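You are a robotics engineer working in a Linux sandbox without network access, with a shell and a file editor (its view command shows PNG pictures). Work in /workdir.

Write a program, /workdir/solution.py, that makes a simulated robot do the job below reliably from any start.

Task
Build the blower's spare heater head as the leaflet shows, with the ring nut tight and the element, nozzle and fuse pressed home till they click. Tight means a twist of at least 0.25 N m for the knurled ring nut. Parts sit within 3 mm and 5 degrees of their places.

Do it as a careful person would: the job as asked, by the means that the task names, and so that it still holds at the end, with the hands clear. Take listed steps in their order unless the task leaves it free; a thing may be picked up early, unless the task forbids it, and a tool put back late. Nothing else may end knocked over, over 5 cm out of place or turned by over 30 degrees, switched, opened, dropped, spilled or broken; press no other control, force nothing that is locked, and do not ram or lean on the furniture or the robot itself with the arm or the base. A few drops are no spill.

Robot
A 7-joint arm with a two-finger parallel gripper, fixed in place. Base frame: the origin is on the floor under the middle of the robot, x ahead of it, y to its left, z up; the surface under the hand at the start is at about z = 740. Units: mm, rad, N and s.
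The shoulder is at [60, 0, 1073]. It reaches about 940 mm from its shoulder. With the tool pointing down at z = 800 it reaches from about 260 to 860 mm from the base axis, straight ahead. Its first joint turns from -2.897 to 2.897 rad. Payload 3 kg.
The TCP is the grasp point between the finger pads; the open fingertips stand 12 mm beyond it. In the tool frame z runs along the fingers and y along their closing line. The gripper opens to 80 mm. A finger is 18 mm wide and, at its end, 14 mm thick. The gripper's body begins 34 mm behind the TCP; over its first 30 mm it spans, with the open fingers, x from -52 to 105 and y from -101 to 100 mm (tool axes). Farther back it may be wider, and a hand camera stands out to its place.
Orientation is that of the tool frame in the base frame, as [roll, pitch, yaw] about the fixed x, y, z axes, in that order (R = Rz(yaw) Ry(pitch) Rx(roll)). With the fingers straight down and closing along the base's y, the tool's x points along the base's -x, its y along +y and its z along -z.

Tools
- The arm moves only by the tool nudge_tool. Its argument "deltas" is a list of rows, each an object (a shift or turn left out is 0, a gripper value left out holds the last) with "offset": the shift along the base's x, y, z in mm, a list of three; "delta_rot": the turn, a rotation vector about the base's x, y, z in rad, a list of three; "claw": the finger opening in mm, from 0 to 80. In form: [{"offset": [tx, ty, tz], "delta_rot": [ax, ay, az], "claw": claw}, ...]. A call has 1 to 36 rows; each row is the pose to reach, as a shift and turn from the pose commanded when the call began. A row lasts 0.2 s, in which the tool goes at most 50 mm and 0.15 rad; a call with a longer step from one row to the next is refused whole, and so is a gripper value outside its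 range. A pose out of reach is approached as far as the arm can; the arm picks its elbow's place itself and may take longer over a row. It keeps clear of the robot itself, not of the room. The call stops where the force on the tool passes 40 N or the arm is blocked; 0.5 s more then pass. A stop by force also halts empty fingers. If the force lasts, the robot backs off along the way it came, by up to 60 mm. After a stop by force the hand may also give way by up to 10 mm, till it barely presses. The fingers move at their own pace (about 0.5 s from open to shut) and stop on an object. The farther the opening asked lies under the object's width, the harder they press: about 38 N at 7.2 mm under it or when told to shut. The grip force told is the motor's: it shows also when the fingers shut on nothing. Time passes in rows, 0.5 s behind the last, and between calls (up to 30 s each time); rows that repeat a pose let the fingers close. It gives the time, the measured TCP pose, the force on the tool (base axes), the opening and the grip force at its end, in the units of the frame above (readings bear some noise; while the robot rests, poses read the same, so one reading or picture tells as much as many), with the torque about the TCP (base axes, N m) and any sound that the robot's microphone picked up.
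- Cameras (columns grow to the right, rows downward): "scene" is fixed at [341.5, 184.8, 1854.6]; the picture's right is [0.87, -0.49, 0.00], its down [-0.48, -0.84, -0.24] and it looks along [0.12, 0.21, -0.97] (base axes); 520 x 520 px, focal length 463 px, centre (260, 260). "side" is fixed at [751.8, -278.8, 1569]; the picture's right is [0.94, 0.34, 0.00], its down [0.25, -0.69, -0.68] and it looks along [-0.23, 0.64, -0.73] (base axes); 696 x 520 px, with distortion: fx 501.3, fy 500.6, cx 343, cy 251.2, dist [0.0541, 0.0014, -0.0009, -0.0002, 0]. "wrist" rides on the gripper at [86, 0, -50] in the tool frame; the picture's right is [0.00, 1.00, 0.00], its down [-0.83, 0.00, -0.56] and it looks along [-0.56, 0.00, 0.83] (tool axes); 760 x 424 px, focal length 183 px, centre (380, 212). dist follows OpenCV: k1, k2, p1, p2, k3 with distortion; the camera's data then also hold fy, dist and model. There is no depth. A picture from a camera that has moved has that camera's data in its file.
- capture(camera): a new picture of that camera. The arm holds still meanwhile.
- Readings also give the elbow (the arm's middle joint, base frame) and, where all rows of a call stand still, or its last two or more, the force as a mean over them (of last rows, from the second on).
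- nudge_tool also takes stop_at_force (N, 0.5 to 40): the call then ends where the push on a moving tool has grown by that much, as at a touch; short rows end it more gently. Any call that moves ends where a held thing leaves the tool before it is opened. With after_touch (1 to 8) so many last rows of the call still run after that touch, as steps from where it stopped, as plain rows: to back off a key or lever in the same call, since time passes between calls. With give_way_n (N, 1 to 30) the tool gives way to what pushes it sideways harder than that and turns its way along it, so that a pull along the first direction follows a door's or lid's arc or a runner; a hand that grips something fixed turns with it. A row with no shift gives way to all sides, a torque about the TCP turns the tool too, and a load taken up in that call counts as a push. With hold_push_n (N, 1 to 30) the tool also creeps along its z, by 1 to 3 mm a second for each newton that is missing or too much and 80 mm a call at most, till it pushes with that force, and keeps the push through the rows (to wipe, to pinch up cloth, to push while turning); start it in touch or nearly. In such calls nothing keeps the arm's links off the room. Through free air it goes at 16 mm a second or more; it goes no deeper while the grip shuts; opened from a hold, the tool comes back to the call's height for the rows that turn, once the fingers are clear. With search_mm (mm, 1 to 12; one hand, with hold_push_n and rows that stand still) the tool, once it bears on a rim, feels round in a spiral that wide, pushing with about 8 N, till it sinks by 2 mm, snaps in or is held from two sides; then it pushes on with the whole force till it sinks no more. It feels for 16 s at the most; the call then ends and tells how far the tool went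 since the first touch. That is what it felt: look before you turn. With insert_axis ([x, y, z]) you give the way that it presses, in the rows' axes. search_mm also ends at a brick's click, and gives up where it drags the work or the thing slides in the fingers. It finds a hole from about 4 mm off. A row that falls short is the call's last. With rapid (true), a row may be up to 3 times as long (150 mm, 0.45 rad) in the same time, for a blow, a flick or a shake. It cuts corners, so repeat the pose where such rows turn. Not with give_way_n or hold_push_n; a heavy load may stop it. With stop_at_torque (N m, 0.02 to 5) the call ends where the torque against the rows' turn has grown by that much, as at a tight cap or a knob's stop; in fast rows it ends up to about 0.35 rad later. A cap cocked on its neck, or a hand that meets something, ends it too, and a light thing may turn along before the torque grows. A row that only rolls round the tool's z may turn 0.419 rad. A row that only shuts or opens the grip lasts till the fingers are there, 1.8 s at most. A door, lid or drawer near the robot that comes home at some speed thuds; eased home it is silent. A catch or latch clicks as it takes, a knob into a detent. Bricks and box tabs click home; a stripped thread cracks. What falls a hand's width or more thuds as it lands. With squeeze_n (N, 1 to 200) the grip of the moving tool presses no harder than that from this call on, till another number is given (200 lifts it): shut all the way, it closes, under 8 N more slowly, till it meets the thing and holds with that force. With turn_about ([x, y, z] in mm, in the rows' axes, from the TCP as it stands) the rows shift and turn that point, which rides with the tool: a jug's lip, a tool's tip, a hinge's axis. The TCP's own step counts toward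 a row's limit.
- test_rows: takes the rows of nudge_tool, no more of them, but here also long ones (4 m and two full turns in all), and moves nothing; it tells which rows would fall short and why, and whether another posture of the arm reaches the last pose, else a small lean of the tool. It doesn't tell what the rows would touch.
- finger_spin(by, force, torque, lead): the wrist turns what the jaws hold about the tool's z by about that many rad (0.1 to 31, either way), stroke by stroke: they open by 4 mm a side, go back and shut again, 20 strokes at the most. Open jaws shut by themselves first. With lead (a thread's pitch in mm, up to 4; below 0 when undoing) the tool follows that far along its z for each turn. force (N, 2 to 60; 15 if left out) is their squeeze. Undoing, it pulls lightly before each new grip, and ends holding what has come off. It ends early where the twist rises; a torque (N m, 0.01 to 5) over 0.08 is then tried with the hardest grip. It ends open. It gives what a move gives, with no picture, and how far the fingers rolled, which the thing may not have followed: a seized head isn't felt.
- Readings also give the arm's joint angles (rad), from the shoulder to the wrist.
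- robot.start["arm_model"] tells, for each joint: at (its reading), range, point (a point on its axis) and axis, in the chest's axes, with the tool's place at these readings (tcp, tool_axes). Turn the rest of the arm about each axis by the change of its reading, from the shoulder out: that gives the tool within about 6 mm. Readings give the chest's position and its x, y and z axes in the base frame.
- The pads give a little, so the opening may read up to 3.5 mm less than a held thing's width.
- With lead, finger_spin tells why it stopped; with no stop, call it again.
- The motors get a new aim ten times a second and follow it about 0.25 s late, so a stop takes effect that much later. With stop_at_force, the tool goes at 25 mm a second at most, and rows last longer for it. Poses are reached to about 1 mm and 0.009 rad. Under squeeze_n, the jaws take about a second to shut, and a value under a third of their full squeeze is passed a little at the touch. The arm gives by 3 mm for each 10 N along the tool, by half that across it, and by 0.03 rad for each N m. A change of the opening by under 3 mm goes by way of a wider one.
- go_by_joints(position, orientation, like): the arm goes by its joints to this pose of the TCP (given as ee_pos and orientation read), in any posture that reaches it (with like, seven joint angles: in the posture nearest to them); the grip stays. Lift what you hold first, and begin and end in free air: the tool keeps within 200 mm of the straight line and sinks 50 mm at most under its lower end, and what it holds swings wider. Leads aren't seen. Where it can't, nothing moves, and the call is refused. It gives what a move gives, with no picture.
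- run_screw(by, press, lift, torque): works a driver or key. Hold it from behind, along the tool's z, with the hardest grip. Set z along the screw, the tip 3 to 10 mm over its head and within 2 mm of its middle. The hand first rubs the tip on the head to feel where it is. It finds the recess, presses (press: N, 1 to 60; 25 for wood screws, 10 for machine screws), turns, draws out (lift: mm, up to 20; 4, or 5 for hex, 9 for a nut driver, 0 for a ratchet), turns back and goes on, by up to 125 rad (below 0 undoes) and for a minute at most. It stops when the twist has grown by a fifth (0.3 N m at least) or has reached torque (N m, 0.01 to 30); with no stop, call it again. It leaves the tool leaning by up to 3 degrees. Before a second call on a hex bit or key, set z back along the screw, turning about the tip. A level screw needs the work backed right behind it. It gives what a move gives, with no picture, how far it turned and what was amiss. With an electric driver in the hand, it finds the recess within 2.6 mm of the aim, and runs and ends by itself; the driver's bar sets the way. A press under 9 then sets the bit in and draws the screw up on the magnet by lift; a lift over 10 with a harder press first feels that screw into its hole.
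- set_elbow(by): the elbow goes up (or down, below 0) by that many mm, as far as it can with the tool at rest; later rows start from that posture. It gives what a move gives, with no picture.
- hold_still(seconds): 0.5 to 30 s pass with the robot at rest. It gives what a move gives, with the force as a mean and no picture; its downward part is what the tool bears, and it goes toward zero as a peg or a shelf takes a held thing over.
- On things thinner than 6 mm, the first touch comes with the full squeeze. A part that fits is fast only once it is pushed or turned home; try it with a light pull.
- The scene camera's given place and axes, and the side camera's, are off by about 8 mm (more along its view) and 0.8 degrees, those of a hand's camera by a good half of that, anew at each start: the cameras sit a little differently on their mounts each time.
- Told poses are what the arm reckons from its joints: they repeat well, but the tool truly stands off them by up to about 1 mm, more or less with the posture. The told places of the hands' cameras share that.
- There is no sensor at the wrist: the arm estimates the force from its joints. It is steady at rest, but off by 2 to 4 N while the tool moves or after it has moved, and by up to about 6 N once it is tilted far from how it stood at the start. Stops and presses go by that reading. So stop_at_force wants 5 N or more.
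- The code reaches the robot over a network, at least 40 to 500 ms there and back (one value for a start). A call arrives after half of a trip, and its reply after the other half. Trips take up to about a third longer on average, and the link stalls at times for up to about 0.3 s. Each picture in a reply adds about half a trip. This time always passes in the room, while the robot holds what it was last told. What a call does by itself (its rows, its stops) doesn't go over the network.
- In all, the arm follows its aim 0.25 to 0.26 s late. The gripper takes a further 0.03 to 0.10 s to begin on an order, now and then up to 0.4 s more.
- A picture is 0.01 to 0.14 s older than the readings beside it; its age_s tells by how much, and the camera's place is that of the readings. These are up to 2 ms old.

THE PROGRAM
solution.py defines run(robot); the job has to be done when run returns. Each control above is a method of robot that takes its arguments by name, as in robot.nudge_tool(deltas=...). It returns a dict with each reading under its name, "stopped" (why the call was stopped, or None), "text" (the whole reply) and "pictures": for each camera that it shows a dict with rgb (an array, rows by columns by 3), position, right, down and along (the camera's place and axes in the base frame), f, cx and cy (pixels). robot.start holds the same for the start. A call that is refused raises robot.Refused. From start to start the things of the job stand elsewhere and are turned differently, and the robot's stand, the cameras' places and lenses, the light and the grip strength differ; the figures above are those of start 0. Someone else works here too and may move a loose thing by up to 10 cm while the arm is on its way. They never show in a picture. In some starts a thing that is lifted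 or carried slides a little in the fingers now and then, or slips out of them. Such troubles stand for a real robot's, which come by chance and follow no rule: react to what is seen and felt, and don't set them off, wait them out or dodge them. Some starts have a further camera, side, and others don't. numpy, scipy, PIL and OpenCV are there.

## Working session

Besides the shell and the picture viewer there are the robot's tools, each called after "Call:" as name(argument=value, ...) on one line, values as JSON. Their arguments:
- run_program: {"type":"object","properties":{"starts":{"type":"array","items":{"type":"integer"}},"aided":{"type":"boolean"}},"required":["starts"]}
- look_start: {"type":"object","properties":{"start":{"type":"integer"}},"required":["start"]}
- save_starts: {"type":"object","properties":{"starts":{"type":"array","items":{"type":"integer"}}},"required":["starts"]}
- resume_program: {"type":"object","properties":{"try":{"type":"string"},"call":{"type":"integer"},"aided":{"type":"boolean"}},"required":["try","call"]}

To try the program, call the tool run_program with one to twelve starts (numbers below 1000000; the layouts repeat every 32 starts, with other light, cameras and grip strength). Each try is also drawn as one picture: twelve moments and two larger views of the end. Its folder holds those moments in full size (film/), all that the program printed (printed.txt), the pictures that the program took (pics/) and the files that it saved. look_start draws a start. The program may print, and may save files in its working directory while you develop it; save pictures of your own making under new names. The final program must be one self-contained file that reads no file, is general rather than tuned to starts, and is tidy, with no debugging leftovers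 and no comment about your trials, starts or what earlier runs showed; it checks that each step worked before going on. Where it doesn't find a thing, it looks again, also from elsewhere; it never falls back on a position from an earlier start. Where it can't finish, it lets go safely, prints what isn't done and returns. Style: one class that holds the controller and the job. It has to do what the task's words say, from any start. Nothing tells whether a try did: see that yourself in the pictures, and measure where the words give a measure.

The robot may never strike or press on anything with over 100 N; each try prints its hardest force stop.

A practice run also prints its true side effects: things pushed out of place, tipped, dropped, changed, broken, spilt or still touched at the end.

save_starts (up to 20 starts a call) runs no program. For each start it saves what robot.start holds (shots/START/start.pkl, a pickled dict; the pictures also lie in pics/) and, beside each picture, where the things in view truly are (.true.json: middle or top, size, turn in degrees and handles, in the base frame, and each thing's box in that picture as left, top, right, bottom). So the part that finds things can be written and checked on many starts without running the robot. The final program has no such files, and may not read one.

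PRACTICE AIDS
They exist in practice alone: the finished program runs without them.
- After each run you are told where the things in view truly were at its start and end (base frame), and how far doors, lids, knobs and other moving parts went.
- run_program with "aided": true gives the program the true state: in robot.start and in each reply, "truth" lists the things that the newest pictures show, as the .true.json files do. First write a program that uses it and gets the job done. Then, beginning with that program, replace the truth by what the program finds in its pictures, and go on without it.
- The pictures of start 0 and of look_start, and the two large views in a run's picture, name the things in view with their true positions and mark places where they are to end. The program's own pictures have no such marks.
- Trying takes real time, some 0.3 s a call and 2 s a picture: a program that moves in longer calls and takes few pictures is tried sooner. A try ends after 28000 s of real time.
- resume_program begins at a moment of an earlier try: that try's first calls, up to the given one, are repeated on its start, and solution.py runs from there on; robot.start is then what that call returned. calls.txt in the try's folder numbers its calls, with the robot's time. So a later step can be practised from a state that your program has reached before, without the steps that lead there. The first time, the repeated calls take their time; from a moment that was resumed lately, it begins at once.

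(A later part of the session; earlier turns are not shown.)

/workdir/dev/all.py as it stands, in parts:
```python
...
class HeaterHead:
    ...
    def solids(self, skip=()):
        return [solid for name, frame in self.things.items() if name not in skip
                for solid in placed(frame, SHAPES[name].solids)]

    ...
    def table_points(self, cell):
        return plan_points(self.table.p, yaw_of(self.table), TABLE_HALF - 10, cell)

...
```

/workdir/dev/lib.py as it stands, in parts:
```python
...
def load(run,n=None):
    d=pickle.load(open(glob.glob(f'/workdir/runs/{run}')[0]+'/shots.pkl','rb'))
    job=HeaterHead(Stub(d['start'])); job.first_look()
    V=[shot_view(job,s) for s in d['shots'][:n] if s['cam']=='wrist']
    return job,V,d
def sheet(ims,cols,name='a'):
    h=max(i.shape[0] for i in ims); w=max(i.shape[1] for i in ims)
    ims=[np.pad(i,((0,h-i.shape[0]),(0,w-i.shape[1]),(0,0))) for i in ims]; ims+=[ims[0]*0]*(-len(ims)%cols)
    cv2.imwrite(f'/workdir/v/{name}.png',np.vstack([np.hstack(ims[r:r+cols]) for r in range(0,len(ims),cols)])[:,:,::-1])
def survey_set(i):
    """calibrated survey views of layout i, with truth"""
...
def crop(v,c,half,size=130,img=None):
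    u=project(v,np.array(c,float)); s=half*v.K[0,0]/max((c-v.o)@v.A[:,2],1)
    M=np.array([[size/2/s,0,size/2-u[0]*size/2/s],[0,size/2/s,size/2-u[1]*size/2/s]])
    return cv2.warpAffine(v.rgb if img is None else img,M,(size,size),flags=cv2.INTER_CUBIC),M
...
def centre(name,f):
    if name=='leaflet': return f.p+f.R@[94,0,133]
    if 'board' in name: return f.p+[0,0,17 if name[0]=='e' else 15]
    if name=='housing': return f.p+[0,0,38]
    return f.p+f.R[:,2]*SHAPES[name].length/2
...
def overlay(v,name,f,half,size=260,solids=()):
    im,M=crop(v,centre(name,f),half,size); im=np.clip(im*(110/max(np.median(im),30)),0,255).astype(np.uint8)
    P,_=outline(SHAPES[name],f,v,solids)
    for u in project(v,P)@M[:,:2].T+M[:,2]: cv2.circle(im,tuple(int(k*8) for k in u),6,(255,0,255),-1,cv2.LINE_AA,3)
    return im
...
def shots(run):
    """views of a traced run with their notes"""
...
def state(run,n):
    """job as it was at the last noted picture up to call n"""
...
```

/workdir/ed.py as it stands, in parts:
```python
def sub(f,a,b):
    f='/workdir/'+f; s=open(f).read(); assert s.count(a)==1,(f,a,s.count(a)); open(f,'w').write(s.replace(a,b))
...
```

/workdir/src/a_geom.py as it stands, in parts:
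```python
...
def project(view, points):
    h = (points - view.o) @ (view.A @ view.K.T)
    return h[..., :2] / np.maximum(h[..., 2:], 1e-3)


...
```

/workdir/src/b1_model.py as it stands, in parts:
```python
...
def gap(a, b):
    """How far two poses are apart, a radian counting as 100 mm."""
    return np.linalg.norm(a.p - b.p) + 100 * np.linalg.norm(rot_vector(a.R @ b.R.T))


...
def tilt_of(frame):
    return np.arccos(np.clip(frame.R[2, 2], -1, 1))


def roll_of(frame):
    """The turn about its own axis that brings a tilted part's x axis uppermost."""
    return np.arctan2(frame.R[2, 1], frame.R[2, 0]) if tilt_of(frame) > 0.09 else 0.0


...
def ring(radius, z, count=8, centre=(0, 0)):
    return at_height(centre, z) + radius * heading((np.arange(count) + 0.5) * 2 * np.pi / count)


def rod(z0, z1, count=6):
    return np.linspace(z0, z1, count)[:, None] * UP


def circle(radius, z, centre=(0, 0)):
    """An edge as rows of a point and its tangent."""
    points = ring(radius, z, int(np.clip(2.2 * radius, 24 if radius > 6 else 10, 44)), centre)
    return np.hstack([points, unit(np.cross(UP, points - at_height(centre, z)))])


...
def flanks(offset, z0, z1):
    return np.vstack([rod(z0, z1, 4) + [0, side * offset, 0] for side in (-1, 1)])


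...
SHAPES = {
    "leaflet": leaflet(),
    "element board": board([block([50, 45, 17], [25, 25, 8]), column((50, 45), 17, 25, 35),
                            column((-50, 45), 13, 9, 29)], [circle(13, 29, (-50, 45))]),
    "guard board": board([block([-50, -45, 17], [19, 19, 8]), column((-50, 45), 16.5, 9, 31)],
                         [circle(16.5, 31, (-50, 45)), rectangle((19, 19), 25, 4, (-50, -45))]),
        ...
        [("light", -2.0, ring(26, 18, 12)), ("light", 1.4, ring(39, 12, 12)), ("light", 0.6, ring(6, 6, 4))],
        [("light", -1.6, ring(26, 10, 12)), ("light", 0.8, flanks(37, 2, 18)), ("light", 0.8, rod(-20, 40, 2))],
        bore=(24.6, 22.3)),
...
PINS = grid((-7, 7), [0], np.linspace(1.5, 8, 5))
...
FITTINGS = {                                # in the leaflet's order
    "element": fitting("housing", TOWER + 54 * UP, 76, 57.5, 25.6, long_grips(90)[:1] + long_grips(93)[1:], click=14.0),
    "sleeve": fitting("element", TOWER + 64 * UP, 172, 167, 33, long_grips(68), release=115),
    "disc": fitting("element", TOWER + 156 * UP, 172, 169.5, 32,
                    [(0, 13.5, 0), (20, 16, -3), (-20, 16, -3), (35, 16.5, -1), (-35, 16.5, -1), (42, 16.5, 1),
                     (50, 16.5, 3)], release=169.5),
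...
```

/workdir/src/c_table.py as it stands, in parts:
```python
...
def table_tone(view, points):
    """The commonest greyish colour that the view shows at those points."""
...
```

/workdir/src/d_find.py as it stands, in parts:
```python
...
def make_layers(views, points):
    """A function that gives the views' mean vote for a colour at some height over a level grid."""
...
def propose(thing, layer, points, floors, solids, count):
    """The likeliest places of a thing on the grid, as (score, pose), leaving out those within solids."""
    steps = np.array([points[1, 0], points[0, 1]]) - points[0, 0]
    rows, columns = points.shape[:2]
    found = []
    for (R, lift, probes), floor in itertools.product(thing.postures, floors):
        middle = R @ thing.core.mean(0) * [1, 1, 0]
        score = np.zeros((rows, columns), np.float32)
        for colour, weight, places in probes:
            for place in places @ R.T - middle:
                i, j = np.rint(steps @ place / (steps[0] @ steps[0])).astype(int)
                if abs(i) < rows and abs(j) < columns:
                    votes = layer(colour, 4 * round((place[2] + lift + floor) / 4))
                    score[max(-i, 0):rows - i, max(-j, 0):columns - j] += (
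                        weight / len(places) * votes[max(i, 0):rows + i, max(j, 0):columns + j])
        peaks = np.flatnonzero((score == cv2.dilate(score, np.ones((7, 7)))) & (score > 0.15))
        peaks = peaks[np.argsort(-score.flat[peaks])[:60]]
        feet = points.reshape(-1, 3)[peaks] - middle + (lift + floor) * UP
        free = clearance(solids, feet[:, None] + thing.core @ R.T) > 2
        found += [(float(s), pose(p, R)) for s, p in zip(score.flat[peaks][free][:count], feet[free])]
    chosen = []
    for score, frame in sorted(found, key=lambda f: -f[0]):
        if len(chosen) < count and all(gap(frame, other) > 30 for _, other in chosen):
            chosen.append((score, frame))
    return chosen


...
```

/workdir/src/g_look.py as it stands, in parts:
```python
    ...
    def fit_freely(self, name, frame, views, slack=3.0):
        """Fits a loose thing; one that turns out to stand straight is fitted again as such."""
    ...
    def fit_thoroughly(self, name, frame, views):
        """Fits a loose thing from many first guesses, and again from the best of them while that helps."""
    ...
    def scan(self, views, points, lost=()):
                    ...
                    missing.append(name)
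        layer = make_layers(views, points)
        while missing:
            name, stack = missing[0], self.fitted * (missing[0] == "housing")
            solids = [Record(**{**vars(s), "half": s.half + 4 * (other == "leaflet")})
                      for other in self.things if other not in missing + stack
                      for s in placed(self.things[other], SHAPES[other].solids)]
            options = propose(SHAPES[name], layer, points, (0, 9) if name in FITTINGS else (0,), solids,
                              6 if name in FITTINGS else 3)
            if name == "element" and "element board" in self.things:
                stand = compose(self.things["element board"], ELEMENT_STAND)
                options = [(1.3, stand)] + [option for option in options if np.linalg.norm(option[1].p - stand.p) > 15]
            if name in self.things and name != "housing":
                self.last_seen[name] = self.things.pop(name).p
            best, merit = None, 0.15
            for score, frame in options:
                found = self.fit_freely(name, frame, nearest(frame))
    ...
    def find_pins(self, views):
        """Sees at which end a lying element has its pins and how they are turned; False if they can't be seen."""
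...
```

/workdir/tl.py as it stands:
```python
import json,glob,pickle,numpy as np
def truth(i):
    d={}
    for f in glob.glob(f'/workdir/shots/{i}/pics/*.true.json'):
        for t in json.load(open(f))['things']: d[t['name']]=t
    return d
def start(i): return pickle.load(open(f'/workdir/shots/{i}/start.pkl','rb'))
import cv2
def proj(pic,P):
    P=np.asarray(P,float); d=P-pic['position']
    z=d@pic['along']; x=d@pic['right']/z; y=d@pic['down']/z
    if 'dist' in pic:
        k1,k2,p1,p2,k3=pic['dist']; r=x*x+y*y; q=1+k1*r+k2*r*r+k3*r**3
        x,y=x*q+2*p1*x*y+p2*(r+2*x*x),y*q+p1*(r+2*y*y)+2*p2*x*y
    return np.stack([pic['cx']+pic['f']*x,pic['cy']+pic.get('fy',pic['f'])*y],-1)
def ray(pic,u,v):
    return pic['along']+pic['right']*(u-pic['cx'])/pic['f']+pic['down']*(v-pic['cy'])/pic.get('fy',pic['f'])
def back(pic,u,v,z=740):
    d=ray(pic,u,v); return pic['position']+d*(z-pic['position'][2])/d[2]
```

```bash
cd /workdir && cat dev/lib.py dev/hooks.py dev/trace.py dev/resume.py dev/drops.py dev/t6.py lg ed.py; ls runs
```

```text
import sys,glob,pickle,time; sys.path.insert(0,'/workdir')
exec(compile(''.join(open(f).read() for f in sorted(glob.glob('/workdir/src/[a-i]*_*.py'))),'/workdir/dev/all.py','exec'))
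open('/workdir/dev/all.py','w').write(''.join(open(f).read() for f in sorted(glob.glob('/workdir/src/[a-i]*_*.py'))))
import tl
np.set_printoptions(precision=2,suppress=True,linewidth=170)
SHORT={'heater housing':'housing','mica sleeve':'sleeve','diffuser disc':'disc','ribbed guard':'guard','heating element':'element','knurled ring nut':'nut','copper nozzle':'nozzle','thermal fuse':'fuse','heater leaflet':'leaflet','element board':'eboard','guard board':'gboard'}
def short(T): return {SHORT.get(k,k):v for k,v in T.items()}
class Stub:
    def __init__(s,start): s.start=start
def shot_view(job,s):
    v=make_view(s['pic']); v.tool=pose(s['ee_pos'],Rotation.from_euler('xyz',s['orientation']).as_matrix())
    v.free=hand_mask(v,job.mount,s['width']); mount_camera([v],job.mount); v.tone=table_tone(v,job.table_points(20.)); v.rgb=s['pic']['rgb']; v.truth=short(s.get('truth',{})); v.n=s.get('n')
    return v
def load(run,n=None):
    d=pickle.load(open(glob.glob(f'/workdir/runs/{run}')[0]+'/shots.pkl','rb'))
    job=HeaterHead(Stub(d['start'])); job.first_look()
    V=[shot_view(job,s) for s in d['shots'][:n] if s['cam']=='wrist']
    return job,V,d
def sheet(ims,cols,name='a'):
    h=max(i.shape[0] for i in ims); w=max(i.shape[1] for i in ims)
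    ims=[np.pad(i,((0,h-i.shape[0]),(0,w-i.shape[1]),(0,0))) for i in ims]; ims+=[ims[0]*0]*(-len(ims)%cols)
    cv2.imwrite(f'/workdir/v/{name}.png',np.vstack([np.hstack(ims[r:r+cols]) for r in range(0,len(ims),cols)])[:,:,::-1])
def survey_set(i):
    """calibrated survey views of layout i, with truth"""
    import os
    f=f'/workdir/dev/cache_{i}.pkl'
    run=f'018_start{i}' if i<12 else f'019_start{i}'
    job,V,d=load(run)
    if os.path.exists(f): job.mount=pose(*pickle.load(open(f,'rb'))); mount_camera(V,job.mount)
    else:
        job.mount=calibrate(V,job.mount,job.table_points(1.5)); pickle.dump((job.mount.p,job.mount.R),open(f,'wb'))
    T=short(tl.truth(i)); T.update(short(d['truth']))
    return job,V,T
def crop(v,c,half,size=130,img=None):
    u=project(v,np.array(c,float)); s=half*v.K[0,0]/max((c-v.o)@v.A[:,2],1)
    M=np.array([[size/2/s,0,size/2-u[0]*size/2/s],[0,size/2/s,size/2-u[1]*size/2/s]])
    return cv2.warpAffine(v.rgb if img is None else img,M,(size,size),flags=cv2.INTER_CUBIC),M
def nearest(V,c,n):
    ok=[v for v in V if sample(v.free,project(v,np.array(c,float))[None])[0]>.9]
    return sorted(ok,key=lambda v:np.linalg.norm(v.o-c))[:n]
LONG={'element board':'eboard','guard board':'gboard'}
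def centre(name,f):
    if name=='leaflet': return f.p+f.R@[94,0,133]
    if 'board' in name: return f.p+[0,0,17 if name[0]=='e' else 15]
    if name=='housing': return f.p+[0,0,38]
    return f.p+f.R[:,2]*SHAPES[name].length/2
def error(name,f,T):
    t=T.get(LONG.get(name,name))
    if t is None: return np.zeros(3),0.
    e=centre(name,f)-t['centre']
    if hasattr(SHAPES[name],'length'): return e,np.degrees(tilt_of(f))-t['tilt']
    return e,np.degrees(wrap(yaw_of(f)-np.radians(t['yaw']+90*(name=='leaflet'))))
def overlay(v,name,f,half,size=260,solids=()):
    im,M=crop(v,centre(name,f),half,size); im=np.clip(im*(110/max(np.median(im),30)),0,255).astype(np.uint8)
    P,_=outline(SHAPES[name],f,v,solids)
    for u in project(v,P)@M[:,:2].T+M[:,2]: cv2.circle(im,tuple(int(k*8) for k in u),6,(255,0,255),-1,cv2.LINE_AA,3)
    return im
def old(job,run):
    out=[]
    for s in pickle.load(open(f'/workdir/runs/{run}_start1/shots.pkl','rb'))['shots']:
        s=dict(s,ee_pos=s['p'],orientation=Rotation.from_matrix(s['R']).as_euler('xyz')); s['width']=s.get('width') or 80.
        out.append(shot_view(job,s)); out[-1].tag=s['tag']
    return out
def true_pose(name,t):
    return pose(at_height(t['centre'],t['foot_top_z'][0]),rot_z(np.radians(t['yaw'])))
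def crisp_at(v,P,Tn):
    px=project(v,P); n=unit(project(v,P+Tn)-px)[:,::-1]*[1,-1]
    return edge_profiles(v,px,n,np.array([0.]))[:,0]
def hough(S,cases,rs,zs,half=1.2):
    """edge vote for rims (near and far half apart) and for upright silhouettes"""
    out=np.zeros((3,len(zs),len(rs))); Z,Rr=np.meshgrid(zs,rs,indexing='ij'); n=0
    for f,W in cases:
        for v in W:
            eye=(v.o-f.p)@f.R; a0=np.arctan2(eye[1],eye[0]); n+=1
            for k,angs in enumerate((np.linspace(-1.5,1.5,13),np.pi+np.linspace(-1.5,1.5,13))):
                for a in a0+angs:
                    P=(Rr.reshape(-1,1)*heading(a)+Z.reshape(-1,1)*UP)@f.R.T+f.p
                    out[k]+=crisp_at(v,P,f.R@heading(a+np.pi/2)).reshape(Z.shape)/13
            for s in (-1,1):
                P=(Rr.reshape(-1,1)*heading(a0+s*np.arccos(Rr.ravel()/np.hypot(*eye[:2])))+Z.reshape(-1,1)*UP)@f.R.T+f.p
                out[2]+=crisp_at(v,P,f.R[:,2]).reshape(Z.shape)/2
    return out/n
def peaks(m,rs,zs,n=5):
    k=np.flatnonzero(m==cv2.dilate(m,np.ones((9,9)))); k=k[np.argsort(-m.flat[k])[:n]]
    return ' '.join(f'({rs[i%len(rs)]:.1f},{zs[i//len(rs)]:.1f}:{100*m.flat[i]:.0f})' for i in k)
def world(i):
    """job with things placed from the survey (layouts < 22) or from the truth"""
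    job=HeaterHead(Stub(tl.start(i)))
    if i<22: job.table,job.things=pickle.load(open(f'/workdir/dev/world_{i}.pkl','rb')); return job
    job.first_look(); T=short(tl.truth(i))
    for name in SHAPES:
        t=T.get(LONG.get(name,name))
        if t is None: continue
        y=np.radians(t['yaw'])
        if name=='leaflet': job.things[name]=pose(at_height(t['centre'],740)-94*heading(y+np.pi/2),rot_z(y+np.pi/2))
        elif name in FITTINGS and t['tilt']>45:
            R=rot_z(y)@rot([0,np.pi/2,0]); job.things[name]=pose(np.array(t['centre'])-R[:,2]*SHAPES[name].length/2,R)
        elif name in FITTINGS: job.things[name]=pose(np.array(t['centre'])-UP*(SHAPES[name].length/2-(t['tilt']>3)*3),rot_z(y))
        else: job.things[name]=pose(at_height(t['centre'],740),rot_z(y))
    if 'leaflet' not in job.things: job.things['leaflet']=compose(job.table,pose([130,300,0]))
    return job
def shots(run):
    """views of a traced run with their notes"""
    d=pickle.load(open(glob.glob(f'/workdir/runs/{run}')[0]+'/shots.pkl','rb')); out=[]
    job=HeaterHead(Stub(d['start']))
    for s in d['shots']:
        if 'notes' not in s: continue
        N=s['notes']; v=make_view(s['pic']); v.rgb=s['pic']['rgb']; v.tool=pose(s['ee_pos'],Rotation.from_euler('xyz',s['orientation']).as_matrix())
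        v.mount=pose(*N[-1]['mount']); v.width=s['width']; v.free=hand_mask(v,v.mount,v.width); mount_camera([v],v.mount); v.notes=N; v.n=s['n']; v.truth=short(s['truth']); v.held=N[0]['held']
        v.grip=N[0]['grip'] and pose(*N[0]['grip']); v.things={k:pose(*f) for k,f in N[-1]['things'].items()}; v.fitted=N[-1]['fitted']
        out.append(v)
    return out
def first_grips(runs):
    out={}
    for r in runs:
        last=None
        for v in shots(r):
            if v.held and v.held!=last: out.setdefault(v.held,[]).append(v)
            last=v.held
    return out
def state(run,n):
    """job as it was at the last noted picture up to call n"""
    d=pickle.load(open(glob.glob(f'/workdir/runs/{run}')[0]+'/shots.pkl','rb'))
    job=HeaterHead(Stub(d['start'])); s=[s for s in d['shots'] if 'notes' in s and s['n']<=n][-1]; N=s['notes'][-1]
    job.things={k:pose(*f) for k,f in N['things'].items()}; job.fitted=N['fitted']; job.held=N['held']; job.grip=N['grip'] and pose(*N['grip']); job.mount=pose(*N['mount'])
    job.tool=job.aim=pose(s['ee_pos'],Rotation.from_euler('xyz',s['orientation']).as_matrix()); job.width=s['width']; job.truth=short(s['truth'])
    if 'table' in N: job.table=pose(*N['table'])
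    else:
        job.first_look(); V=[shot_view(job,s) for s in d['shots'][:8]]
        job.table=find_table(V,job.table.p,yaw_of(job.table)+np.radians(np.arange(-2,2.1,0.5)),30,4.0)
    return job
def why(job,tools,lifts,opening,skip=(),close=()):
    p,R=np.array([t.p for t in tools]),np.array([t.R for t in tools]); pts=p[:,None]+hand_points(opening)@R.swapaxes(1,2)
    solids=job.obstacles([*skip,*close]); near=[s for n in close for s in placed(job.things[n],SHAPES[n].solids)]
    hn=np.min([clearance(near,pts+l*UP) for l in np.linspace(0,lifts[-1],4)],0); hs=np.min([clearance(solids,pts+l*UP) for l in np.linspace(0,lifts[-1],4)],0)
    q,sl=postures(job.arm,p,R); ar=clearance(solids+near,arm_spheres(job.arm,q),job.arm.radii)
    return hn,hs,ar,sl,q


# ---- development hooks
import pickle, time
np.set_printoptions(precision=2, suppress=True, linewidth=170)
STD=('clock','ee_pos','orientation','wrist_force','ft_torque','width','gripper_force','joint angles','elbow','joints allow','chest ','mean force','stops so far','taken')
def log(*a):
    with open('log.txt','a') as f: print(*a,file=f)
class Spy:
    def __init__(s,r):
        s.r=r; s.start=r.start; s.Refused=r.Refused; s.truth={}; s.shots=[]; s.last=r.start; s.see(r.start); s.n=0; s.truth0=dict(s.truth)
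    def see(s,o):
        for t in o.get('truth',[]) or []: s.truth[t['name']]=t
    def __getattr__(s,name):
        f=getattr(s.r,name)
        def call(**kw):
            o=f(**kw); s.see(o); s.n+=1
            if 'ee_pos' in o: s.last=o
            ex=[l[:150] for l in o.get('text','').split('\n') if l and not l.startswith(STD)]
            if ex: log('   >>',s.n,s.last.get('clock'),ex)
            if name=='capture':
                s.shots.append(dict(cam=kw['camera'],pic=o['pictures'][kw['camera']],ee_pos=s.last['ee_pos'],orientation=s.last['orientation'],width=s.last['width'],truth=dict(s.truth),n=s.n,clock=s.last.get('clock')))
            return o
        return call
    def save(s,**more):
        pickle.dump(dict(start={k:v for k,v in s.start.items()},shots=s.shots,truth=s.truth,truth0=s.truth0,**more),open('shots.pkl','wb'))


SHORT={'heater housing':'housing','mica sleeve':'sleeve','diffuser disc':'disc','ribbed guard':'guard','heating element':'element','knurled ring nut':'nut','copper nozzle':'nozzle','thermal fuse':'fuse','heater leaflet':'leaflet'}
def tru(job,name):
    t={SHORT.get(k,k):v for k,v in job.robot.truth.items()}.get(name)
    return '' if t is None else f"T{name} {t['centre']} y{t['yaw']:.0f} t{t['tilt']} {t['foot_top_z']}"
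def fr(name,f):
    c=f.p+f.R[:,2]*(SHAPES[name].length/2 if name in FITTINGS else 38)
    return f'{name} {c.round(1)} y{np.degrees(yaw_of(f)):.1f} t{np.degrees(tilt_of(f)):.1f}'
def gr(g): return 'None' if g is None else f'{g.p.round(2)} ax{np.degrees(np.arctan2(g.R[0,2],-g.R[2,2])):.2f}'
def trace(method,show):
    inner=getattr(HeaterHead,method)
    def outer(self,*a,**k):
        before=Record(things=dict(self.things),grip=self.grip,held=self.held,fits=len(FITS))
        out=inner(self,*a,**k)
        try:
            text=show(self,before,out,*a,**k)
        except Exception as e: text=f'trace error {e!r}'
        if text is not None: log(f"{self.robot.n:4d} {self.robot.last['clock']:6.1f} {method}",text)
        return out
    setattr(HeaterHead,method,outer)
FITS=[]
_fo=fit_outline
def fit_outline(thing,*a,**k):
    f=_fo(thing,*a,**k); FITS.append(f); return f
def note_shot(s,**k):
    if s.robot.shots: s.robot.shots[-1].setdefault('notes',[]).append(dict(k,things={n:(f.p,f.R) for n,f in s.things.items()},held=s.held,grip=s.grip and (s.grip.p,s.grip.R),fitted=list(s.fitted),last_seen=dict(s.last_seen),mount=(s.mount.p,s.mount.R),table=(s.table.p,s.table.R)))
trace('glance',lambda s,b,o: note_shot(s,what='glance'))
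trace('survey',lambda s,b,o: ' '.join(n for n in SHAPES if n not in s.things))
trace('search',lambda s,b,o,n: fr(n,s.things[n])+' '+tru(s,n))
trace('inspect',lambda s,b,o,n: note_shot(s,what='inspect',name=n,views=len(o)) or fr(n,s.things[n])+f' sup {s.fit(n,s.things[n],o,[.01]*3+[1e-5]*3).support:.2f} '+tru(s,n))
trace('confirm',lambda s,b,o,n,*a: note_shot(s,what='confirm',name=n,ok=o) or f'{o} {fr(n,s.things[n])} d{(s.things[n].p-b.things[n].p).round(2)} sup {FITS[-1].support:.2f}/{FITS[-1].count} '+tru(s,n))
trace('measure_grip',lambda s,b,o,v: note_shot(s,what='grip',ok=o) or f'{o} w{s.width} {gr(b.grip)} -> '+f'{gr(s.grip)} near {FITS[b.fits].support:.2f}/{FITS[b.fits].count} best {max(f.support for f in FITS[b.fits:]):.2f} n{len(FITS)-b.fits}'+'  '+fr(b.held,compose(s.tool,s.grip))+' '+tru(s,b.held))
trace('take',lambda s,b,o,n,t: f'{n} {s.held is not None} c{t.cost:.1f} w{s.width} q{s.joints}')
trace('travel',lambda s,b,o,g,*a: None if o else f'FAILED {g.p} gap {gap(s.tool,g):.1f} q{s.joints}')
trace('change_posture',lambda s,b,o,g: f'{o} q{s.joints}')
trace('line_up',lambda s,b,o: f'{o and o.p} q{s.joints}')
trace('sink',lambda s,b,o,h,st,trim=None: f'{o} to {h:.1f} foot {s.foot()} '+(f'off {(compose(s.tool,s.grip).p-trim)[:2]} ' if trim is not None else '')+f'lag {(s.tool.p-s.aim.p).round(1)} F{s.force} c{s.clicks}')
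trace('feed',lambda s,b,o,p: f'{o}')
trace('press',lambda s,b,o,*a: f'{o} z {s.tool.p[2]} foot {s.foot() if s.held else None} c{s.clicks}')
trace('insert',lambda s,b,o: f'{b.held} {o} c{s.clicks}')
trace('plan_strokes',lambda s,b,o: o and f'{[h is o.hold for h in NUT_HOLDS].index(True)} {o.first:.2f} {o.last:.2f}')
trace('stroke',lambda s,b,o,p: f'{o} lag {(s.tool.p-s.aim.p).round(1)} c{s.clicks}')
trace('wrench',lambda s,b,o,p: f'{o:.2f}')
trace('poke',lambda s,b,o,n: f'{n} c{s.clicks}')
trace('set_down',lambda s,b,o: fr(b.held,s.things[b.held]) if b.held in s.things else 'lost')
trace('note_loss',lambda s,b,o: f'{b.held} at {s.tool.p}')
trace('slide_housing',lambda s,b,o,g: f'{g}'+' got '+fr('housing',s.things['housing']))
trace('height_of',lambda s,b,o,n,v: f'{n} {o and round(o,1)}')
trace('swing_joints',lambda s,b,o,*a: f'{o} q{s.joints}')
trace('plan_handling',lambda s,b,o,n: o and f'{n} {gr(compose(inverse(o.tool),o.frame))} c{o.cost:.1f}')
HeaterHead.clicks=property(lambda s: s.snaps-s.pops)
trace('find_pins',lambda s,b,o,v: f'{o} '+fr('element',s.things['element'])+f' roll {np.degrees(roll_of(s.things["element"])):.0f} '+tru(s,'element'))
trace('plan_shove',lambda s,b,o,n: f'{n} '+str(o and (o.tool.p,o.by)))
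trace('plan_grasp',lambda s,b,o,n: None if o else f'{n} None')
trace('tighten',lambda s,b,o: 'done')


def run(robot):
    import traceback
    spy=Spy(robot); job=HeaterHead(spy)
    try:
        job.work(); log('END',job.done); print(round(spy.last['clock']),'s')
    except Exception as e:
        print('CRASH',repr(e)[:200]); log(traceback.format_exc())
    spy.save()


def resumed(robot,run,n):
    """the job as it was at the last noted picture up to call n of that run"""
    d=pickle.load(open(f'/workdir/runs/{run}/shots.pkl','rb'))
    spy=Spy(robot); now=spy.start; spy.start=d['start']; job=HeaterHead(spy); spy.n=n
    s=[s for s in d['shots'] if 'notes' in s and s['n']<=n][-1]; N=s['notes'][-1]; spy.truth=dict(s['truth'])
    job.things={k:pose(*f) for k,f in N['things'].items()}; job.fitted=list(N['fitted']); job.held=N['held']; job.grip=N['grip'] and pose(*N['grip']); job.mount=pose(*N['mount'])
    if 'table' in N: job.table=pose(*N['table'])
    else:
        job.first_look(); V=[]
        for s in d['shots'][:8]:
            v=make_view(s['pic']); v.tool=pose(s['ee_pos'],Rotation.from_euler('xyz',s['orientation']).as_matrix()); v.free=hand_mask(v,job.mount,80.); mount_camera([v],job.mount); v.tone=table_tone(v,job.table_points(20.)); V.append(v)
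        job.table=find_table(V,job.table.p,yaw_of(job.table)+np.radians(np.arange(-2,2.1,0.5)),30,4.0)
    job.rest(); job.aim=job.tool; job.opening=0.0 if job.held else job.width
    job.snaps=sum(FITTINGS[f].click>0 for f in job.fitted)
    return spy,job


DROPS={}
_send=HeaterHead.send
def send(self,poses,opening=None,free=True,**options):
    if DROPS.get(self.held,0)>0 and len(poses)>7 and not options and free and np.linalg.norm((poses[-1].p-self.aim.p)[:2])>60:
        DROPS[self.held]-=1
        dice=np.random.default_rng(int(abs(self.robot.start['ee_pos'][0])*10+self.robot.last['clock']*10))
        k=int(dice.integers(2,min(len(poses),34)-1)); part=poses[:k+2]
        rows=[{"offset":(g.p-self.aim.p).tolist(),"delta_rot":rot_vector(g.R@self.aim.R.T).tolist(),"claw":0.0 if i<k else min(80.,self.width+8)} for i,g in enumerate(part)]
        self.note(self.robot.nudge_tool(deltas=rows)); self.aim=part[-1]
        log(f"{self.robot.n:4d} DROP",self.held,self.tool.p,k,len(poses))
        self.rest(); self.set_fingers(0.0); return False
    return _send(self,poses,opening,free,**options)
HeaterHead.send=send
exec(open('/workdir/dev/lib.py').read())
for i in map(int,sys.argv[1:]):
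    job,V,T=survey_set(i); t0=time.time(); t=job.table
    job.table=find_table(V,t.p,yaw_of(t)+np.radians(np.arange(-2,2.1,.5)),30,4.)
    job.scan(V,job.table_points(3.0)); line=f'{i}: tab {job.table.p[:2].round()} {np.degrees(yaw_of(job.table)):.1f}'
    for name in SHAPES:
        if name not in job.things: line+=f' {name} NONE'; continue
        f=job.things[name]; e,a=error(name,f,T)
        if np.linalg.norm(e)>2.2+3*(name=='leaflet') or abs(a)>3: line+=f' {name} {e.round()}{a:.0f}'
    absent=[]
    for name in FITTINGS:
        f=pose(job.table.p+job.table.R@[-330,-100,0]); absent.append(job.fit_freely(name,f,nearest(V,f.p,2)).support)
    print(line,f'absent {max(absent):.2f} {time.time()-t0:.0f}s',flush=True)
    pickle.dump((job.table,job.things),open(f'/workdir/dev/world_{i}.pkl','wb'))
#!/usr/bin/env python
"""lg RUN [pattern] [from] [to]: compact log"""
import sys,re,glob
run=glob.glob('/workdir/runs/'+sys.argv[1])[0]; pat=sys.argv[2] if len(sys.argv)>2 else '.'
lo=int(sys.argv[3]) if len(sys.argv)>3 else 0; hi=int(sys.argv[4]) if len(sys.argv)>4 else 1e9
for l in open(run+'/log.txt'):
    l=l.rstrip(); m=re.match(r'\s*(?:>> )?(\d+)',l); n=int(m.group(1)) if m else lo
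    if not lo<=n<=hi or not re.search(pat,l): continue
    if pat=='.' and 'sink True' in l: continue
    l=re.sub(r'; the commanded pose now.*','',l).replace('the force on the tool changed by as much as was asked','F')
    l=re.sub(r'\.0(?=[,\]])','',l); l=re.sub(r'\s+',' ',l).replace('[ ','[').replace(' ]',']').replace(', ',' ')
    print(l[:230])
def sub(f,a,b):
    f='/workdir/'+f; s=open(f).read(); assert s.count(a)==1,(f,a,s.count(a)); open(f,'w').write(s.replace(a,b))
def method(f,name,new):
    """replace a def (method or function) by new text"""
    import re
    f='/workdir/'+f; s=open(f).read(); m=re.search(r'^( *)def '+name+r'\(',s,re.M); assert m,name
    ind=m.group(1); e=re.search(r'\n\n+(?= {0,%d}\S)'%len(ind),s[m.start():])
    end=m.start()+e.start() if e else len(s.rstrip('\n'))
    open(f,'w').write(s[:m.start()]+new.strip('\n')+s[end:] if new else s[:m.start()]+s[end:].lstrip('\n'))
003_start2
004_start1
005_start11
006_start8
007_start8
008_start1
009_start1
010_start1
011_start1
012_start1
013_start1
014_start1
015_start1
016_start1
017_start1
018_start0
018_start1
018_start10
018_start11
018_start2
018_start3
018_start4
018_start5
018_start6
018_start7
018_start8
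018_start9
019_start12
019_start13
019_start14
019_start15
019_start16
019_start17
019_start18
019_start19
019_start20
019_start21
020_start6
021_start1
021_start21
021_start6
021_start8
022_start1
022_start21
022_start6
022_start8
023_start6
024_start18
024_start19
024_start2
024_start23
024_start25
024_start30
025_start19
026_start23
026_start30
026_start51
027_start23
028_start23
029_start32
029_start35
029_start37
029_start39
029_start41
029_start42
030_start32
030_start35
030_start37
030_start39
030_start41
030_start42
```

```bash
cd /workdir && export OMP_NUM_THREADS=1 && (python dev/t6.py 0 1 2 3 4 5 6 7 8 9 10 > /tmp/a.txt 2>&1 & python dev/t6.py 11 12 13 14 15 16 17 18 19 20 21 > /tmp/b.txt 2>&1; wait); cat /tmp/a.txt /tmp/b.txt
```

```text
0: tab [600. 389.] 45.0 absent 0.10 51s
1: tab [651.   2.] 0.0 guard board [ 0. -0. -2.]1 absent 0.07 49s
2: tab [564. 424.] 44.5 absent 0.10 43s
3: tab [562. 496.] 45.0 disc [1. 0. 0.]6 nut NONE absent 0.07 35s
4: tab [ 651. -100.] 0.0 nut NONE absent 0.07 43s
5: tab [493. 495.] 45.0 absent 0.07 39s
6: tab [652. 154.] 0.0 nut [-330.  906.   36.]85 absent 0.08 49s
7: tab [ 651. -201.] 0.0 absent 0.07 45s
8: tab [651. -96.] 0.0 absent 0.08 49s
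9: tab [563. 424.] 45.0 nut NONE absent 0.07 40s
10: tab [649. -97.] 0.0 absent 0.09 44s
11: tab [649. -96.] 0.0 absent 0.07 44s
12: tab [649. 153.] 0.0 absent 0.08 52s
13: tab [650. 148.] 0.0 nut [ 1. -0.  2.]0 absent 0.13 46s
14: tab [651.   2.] 0.0 absent 0.07 45s
15: tab [651. -50.] 0.0 absent 0.08 44s
16: tab [497. 497.] 45.0 absent 0.06 50s
17: tab [528. 532.] 45.0 absent 0.10 48s
18: tab [600. 462.] 45.0 sleeve [ 0.  1. -2.]0 absent 0.11 44s
19: tab [648.   1.] 0.0 housing [-2.  1.  1.]-0 sleeve [-2. -0.  1.]0 fuse [-1.  3.  1.]1 element [-2. -0.  1.]0 disc [-2. -1.  1.]0 nut [-1.  2.  3.]0 absent 0.10 48s
20: tab [648. -48.] 0.0 disc [ 0. -1. -0.]5 absent 0.07 46s
21: tab [ 649. -146.] 0.0 guard board [-1. -0. -2.]0 absent 0.07 40s
```

```bash
cd /workdir && cat dev/t32.py; for s in 32 35 37 39 41 42; do echo == $s; ./lg 030_start$s 'DROP|inspect|search|END|rror' | head -8; done
```

```text
exec(open('/workdir/dev/lib.py').read())
ims=[]
for r in (32,35,37,39,41):
    V=shots(f'030_start{r}'); k=max(i for i,v in enumerate(V) if any(n.get('what')=='inspect' for n in v.notes)); f=V[k].things['element']
    W=V[k-1:k+1]; row=[]
    for v in W:
        im,M=crop(v,centre('element',f),85,250); row.append(im)
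    for v in (V[k+1:]+V[k:]*3)[:3]:
        im,M=crop(v,f.p+f.R[:,2]*8,32,250); row.append(im)
    ims+=[np.clip(im*(110/max(np.median(im),30)),0,255).astype(np.uint8) for im in row]
sheet(ims,5)
== 32
 36 80.6 inspect element [370.5 623.5 810.8] y-44.8 t0.0 sup 0.61 Telement [371 623 810] y-45 t0 [751 869]
 46 DROP element [394.6 498. 922.7] 2 8
 88 158.6 search element [356. 505. 759.7] y-130.5 t98.8 Telement [353 499 761] y-36 t80 [738 785]
 95 175.4 inspect element [356.2 504.7 760.3] y-131.0 t97.7 sup 0.63 Telement [353 499 761] y-36 t80 [738 785]
== 35
 35 86.1 inspect element [376.7 715.1 811.1] y-58.3 t0.0 sup 0.57 Telement [377 715 810] y-58 t0 [751 869]
 45 DROP element [405. 587.9 918.3] 2 10
 60 128.4 search element [332.2 602.2 752.9] y-150.0 t89.0 Telement [334 601 753] y-60 t90 [736 770]
 67 141.9 inspect element [332.6 601.8 753.6] y-150.5 t89.4 sup 0.52 Telement [334 601 753] y-60 t90 [736 770]
== 37
 35 81.5 inspect element [275.4 752.5 810.6] y-13.2 t0.0 sup 0.61 Telement [276 752 810] y-13 t0 [751 869]
 45 DROP element [300.6 454.9 934.9] 7 11
 59 120.3 search element [313.4 478.1 767.3] y-150.5 t92.3 Telement [310 474 789] y-29 t60 [744 834]
 66 133.8 inspect element [311.8 478.1 768.8] y-150.6 t92.6 sup 0.47 Telement [310 474 789] y-29 t60 [744 834]
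== 39
 35 88.7 inspect element [674.8 204.8 811.] y-60.9 t0.0 sup 0.42 Telement [676 205 810] y-61 t0 [751 869]
 45 DROP element [683.8 73.7 914.9] 2 13
 60 129.4 search element [627.7 84.5 754.] y-137.0 t89.4 Telement [628 85 753] y-50 t90 [738 768]
 67 142.1 inspect element [627.4 85.1 753.] y34.0 t90.4 sup 0.59 Telement [628 85 753] y-50 t90 [738 768]
== 41
 34 83.5 inspect element [283.1 647.6 811.5] y-41.9 t0.0 sup 0.51 Telement [282 647 810] y-42 t0 [751 869]
 44 DROP element [550.7 512.7 939.3] 8 10
 65 135.6 search element [557.4 690.5 766.9] y-45.3 t90.0 Telement [462 575 762] y-117 t103 [730 793]
 82 166.3 search element [461.6 574.7 761.7] y-43.3 t102.7 Telement [462 575 762] y-117 t103 [730 793]
 89 179.5 inspect element [462.1 575.3 762.3] y-43.3 t103.2 sup 0.63 Telement [462 575 762] y-117 t103 [730 793]
== 42
 37 83.1 inspect element [645.8 171.3 811.2] y-117.4 t0.0 sup 0.66 Telement [646 171 810] y-117 t0 [751 869]
 75 134.9 inspect element [560.7 -1.4 854.6] y-99.0 t0.0 sup 0.61 Telement [560 -1 853] y-99 t0 [794 912]
```

```bash
cd /workdir && export OMP_NUM_THREADS=1 && cat > dev/t33.py <<'E'
exec(open('/workdir/dev/lib.py').read())
name=sys.argv[1]
for i in map(int,sys.argv[2:]):
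    job,V,T=survey_set(i); job.table,job.things=pickle.load(open(f'/workdir/dev/world_{i}.pkl','rb')); job.things.pop(name,None)
    pts=job.table_points(3.); layer=make_layers(V,pts)
    print(i,T[name]['centre'],T[name]['tilt'])
    for sc,f in propose(SHAPES[name],layer,pts,(0,9),job.solids(),10):
        W=sorted(V,key=lambda v:np.linalg.norm(v.o-f.p))[:6]
        g=job.fit_freely(name,f,W); print(f'  {sc:.2f}',centre(name,f).round(),f't{np.degrees(tilt_of(f)):.0f} -> {g.support:.2f}',centre(name,g.frame).round(),f't{np.degrees(tilt_of(g.frame)):.0f}')
E
python dev/t33.py nut 3 4 > /tmp/a.txt & python dev/t33.py nut 6 9 > /tmp/b.txt; wait; cat /tmp/a.txt /tmp/b.txt
```

```text
3 [605.0, 265.0, 756.0] 11
  0.79 [370. 440. 768.] t90 -> 0.17 [371. 440. 769.] t83
  0.76 [377. 485. 768.] t90 -> 0.18 [384. 485. 769.] t106
  0.74 [375. 483. 768.] t90 -> 0.17 [381. 481. 771.] t101
  0.74 [377. 484. 768.] t90 -> 0.13 [380. 483. 771.] t83
  0.74 [397. 480. 778.] t90 -> 0.16 [397. 477. 777.] t92
  0.71 [399. 480. 778.] t90 -> 0.14 [397. 478. 777.] t86
  0.71 [399. 474. 768.] t90 -> 0.17 [401. 473. 767.] t97
  0.70 [350. 930. 778.] t90 -> 0.19 [351. 931. 776.] t97
  0.70 [517. 781. 778.] t90 -> 0.21 [515. 783. 781.] t95
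  0.70 [603. 265. 750.] t0 -> 0.59 [604. 265. 756.] t11
4 [678.0, -464.0, 759.0] 0
  0.82 [792. 337. 778.] t90 -> 0.21 [795. 342. 780.] t99
  0.78 [792. 340. 778.] t90 -> 0.20 [793. 341. 782.] t91
  0.78 [ 671. -464.  768.] t90 -> 0.18 [ 677. -464.  759.] t71
  0.78 [820. 353. 778.] t90 -> 0.28 [821. 353. 779.] t97
  0.76 [801. 351. 768.] t90 -> 0.18 [802. 353. 771.] t91
  0.74 [804. 343. 768.] t90 -> 0.23 [807. 343. 771.] t105
  0.73 [ 672. -465.  768.] t90 -> 0.26 [ 676. -463.  764.] t87
  0.72 [803. 358. 768.] t90 -> 0.18 [805. 358. 770.] t75
  0.72 [ 669. -465.  768.] t90 -> 0.28 [ 670. -468.  766.] t86
  0.71 [ 672. -470.  768.] t90 -> 0.18 [ 678. -467.  760.] t66
6 [605.0, -183.0, 759.0] 0
  0.99 [799. 603. 778.] t90 -> 0.33 [804. 607. 779.] t100
  0.98 [798. 598. 778.] t90 -> 0.33 [801. 598. 781.] t89
  0.95 [810. 379. 778.] t90 -> 0.33 [813. 385. 780.] t78
  0.91 [793. 601. 778.] t90 -> 0.32 [792. 604. 779.] t112
  0.90 [808. 378. 778.] t90 -> 0.38 [806. 384. 776.] t110
  0.88 [277. 721. 778.] t90 -> 0.27 [272. 720. 777.] t78
  0.87 [795. 601. 778.] t90 -> 0.37 [791. 601. 782.] t69
  0.86 [772. 585. 778.] t90 -> 0.24 [771. 585. 778.] t64
  0.84 [772. 587. 778.] t90 -> 0.23 [773. 591. 783.] t93
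  0.81 [276. 720. 778.] t90 -> 0.36 [275. 720. 781.] t97
9 [830.0, 167.0, 759.0] 0
  0.89 [824. 160. 768.] t90 -> 0.26 [826. 160. 765.] t104
  0.88 [822. 160. 768.] t90 -> 0.30 [825. 160. 767.] t108
  0.86 [827. 160. 768.] t90 -> 0.22 [828. 160. 764.] t75
  0.85 [822. 164. 778.] t90 -> 0.26 [820. 162. 775.] t119
  0.84 [822. 166. 778.] t90 -> 0.27 [821. 164. 773.] t66
  0.83 [826. 173. 768.] t90 -> 0.27 [824. 173. 771.] t103
  0.83 [831. 156. 768.] t90 -> 0.29 [837. 160. 766.] t90
  0.82 [827. 170. 768.] t90 -> 0.17 [829. 167. 762.] t75
  0.82 [828. 160. 768.] t90 -> 0.18 [829. 159. 762.] t100
  0.81 [830. 158. 768.] t90 -> 0.18 [834. 161. 762.] t98
```

```bash
cd /workdir && export OMP_NUM_THREADS=1 && python - <<'E'
from ed import *
sub('src/d_find.py','''    chosen = []
    for score, frame in sorted(found, key=lambda f: -f[0]):
        if len(chosen) < count and all(gap(frame, other) > 30 for _, other in chosen):
            chosen.append((score, frame))
    return chosen
''','''    standing, lying = [], []
    for score, frame in sorted(found, key=lambda f: -f[0]):
        chosen = standing if tilt_of(frame) < 0.1 else lying
        if len(chosen) < count and all(gap(frame, other) > 30 for _, other in chosen):
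            chosen.append((score, frame))
    return standing + lying
''')
sub('src/g_look.py','6 if name in FITTINGS else 3','5 if name in FITTINGS else 3')
sub('src/b1_model.py','''[("light", -1.6, ring(26, 10, 12)), ("light", 0.8, flanks(37, 2, 18)), ("light", 0.8, rod(-20, 40, 2))],''','''[("light", -1.0, ring(26, 10, 12)), ("light", 0.5, flanks(37, 2, 18)), ("light", 0.5, rod(-20, 40, 2))],''')
E
(python dev/t6.py 0 1 2 3 4 5 6 7 8 9 10 > /tmp/a.txt 2>&1 & python dev/t6.py 11 12 13 14 15 16 17 18 19 20 21 > /tmp/b.txt 2>&1; wait); cat /tmp/a.txt /tmp/b.txt
```

```text
0: tab [600. 389.] 45.0 absent 0.10 50s
1: tab [651.   2.] 0.0 guard board [ 0. -0. -2.]1 absent 0.07 49s
2: tab [564. 424.] 44.5 absent 0.10 44s
3: tab [562. 496.] 45.0 disc [1. 0. 0.]6 absent 0.07 39s
4: tab [ 651. -100.] 0.0 absent 0.07 45s
5: tab [493. 495.] 45.0 absent 0.07 45s
6: tab [652. 154.] 0.0 absent 0.08 47s
7: tab [ 651. -201.] 0.0 absent 0.07 47s
8: tab [651. -96.] 0.0 absent 0.08 40s
9: tab [563. 424.] 45.0 absent 0.07 38s
10: tab [649. -97.] 0.0 absent 0.09 42s
11: tab [649. -96.] 0.0 absent 0.07 45s
12: tab [649. 153.] 0.0 absent 0.08 50s
13: tab [650. 148.] 0.0 nut [ 1. -0.  2.]0 absent 0.13 42s
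14: tab [651.   2.] 0.0 absent 0.07 42s
15: tab [651. -50.] 0.0 absent 0.08 45s
16: tab [497. 497.] 45.0 absent 0.06 49s
17: tab [528. 532.] 45.0 absent 0.10 47s
18: tab [600. 462.] 45.0 sleeve [ 0.  1. -2.]0 absent 0.11 43s
19: tab [648.   1.] 0.0 housing [-2.  1.  1.]-0 sleeve [-2. -0.  1.]0 fuse [-1.  3.  1.]1 element [-2. -0.  1.]0 disc [-2. -1.  1.]0 nut [-1.  2.  3.]0 absent 0.10 44s
20: tab [648. -48.] 0.0 disc [ 0. -1. -0.]5 absent 0.07 40s
21: tab [ 649. -146.] 0.0 guard board [-1. -0. -2.]0 absent 0.07 37s
```

```bash
cd /workdir && export OMP_NUM_THREADS=1 && grep -n "standing, lying" src/d_find.py && cat > dev/t34.py <<'E'
exec(open('/workdir/dev/lib.py').read())
ims=[]
for r in (32,35,37,39,41):
    V=shots(f'030_start{r}'); k=max(i for i,v in enumerate(V) if any(n.get('what')=='inspect' for n in v.notes))
    job=state(f'030_start{r}',V[k].n); job.last_seen['element']=job.things['element'].p
    for v in V: v.tone=table_tone(v,job.table_points(20.))
    W=V[k-1:k+1]; t0=time.time(); g=job.fit_thoroughly('element',job.things['element'],W); job.things['element']=g.frame
    print(r,f'{g.support:.2f} {g.least:.2f}',centre('element',g.frame),np.degrees(tilt_of(g.frame)).round(),'ax',g.frame.R[:,2],V[k].truth['element']['centre'],V[k].truth['element']['tilt'],f'{time.time()-t0:.0f}s',len(V)-k-1)
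    extra=list(V[k+1:]); job.look_at=lambda *a: extra.pop(0) if extra else None
    ok=job.find_pins(W); f=job.things['element']; print('   pins',ok,np.degrees(roll_of(f)).round(),f.R[:,2])
    for v in W: ims.append(overlay(v,'element',f,85,250))
    for v in (V[k+1:]+V[k:]*3)[:3]:
        im,M=crop(v,f.p+f.R[:,2]*8,28,250); im=np.clip(im*(110/max(np.median(im),30)),0,255).astype(np.uint8)
        for u in project(v,f.p+PINS[[0,4,5,9]]@f.R.T)@M[:,:2].T+M[:,2]: cv2.circle(im,tuple(int(k*8) for k in u),14,(255,0,255),-1,cv2.LINE_AA,3)
        ims.append(im)
sheet(ims,5)
E
python dev/t34.py
```

```text
70:    standing, lying = [], []
32 0.73 0.68 [351.75 498.99 761.55] 80.0 ax [-0.58 -0.79  0.18] [353.0, 499.0, 761.0] 80 2s 4
   pins True 93.0 [-0.58 -0.79  0.18]
35 0.53 0.51 [332.66 601.79 753.68] 89.0 ax [-0.87 -0.49  0.01] [334.0, 601.0, 753.0] 90 1s 4
   pins True 108.0 [-0.87 -0.49  0.01]
37 0.64 0.64 [309.62 473.75 789.59] 60.0 ax [-0.74 -0.45  0.5 ] [310.0, 474.0, 789.0] 60 2s 4
   pins True 33.0 [-0.74 -0.45  0.5 ]
39 0.59 0.50 [627.35  85.13 753.  ] 90.0 ax [-0.77 -0.64 -0.01] [628.0, 85.0, 753.0] 90 1s 4
   pins True 78.0 [-0.77 -0.64 -0.01]
41 0.64 0.54 [462.06 575.29 762.44] 103.0 ax [-0.73  0.64 -0.23] [462.0, 575.0, 762.0] 103 1s 4
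   pins True 144.0 [-0.73  0.64 -0.23]
```

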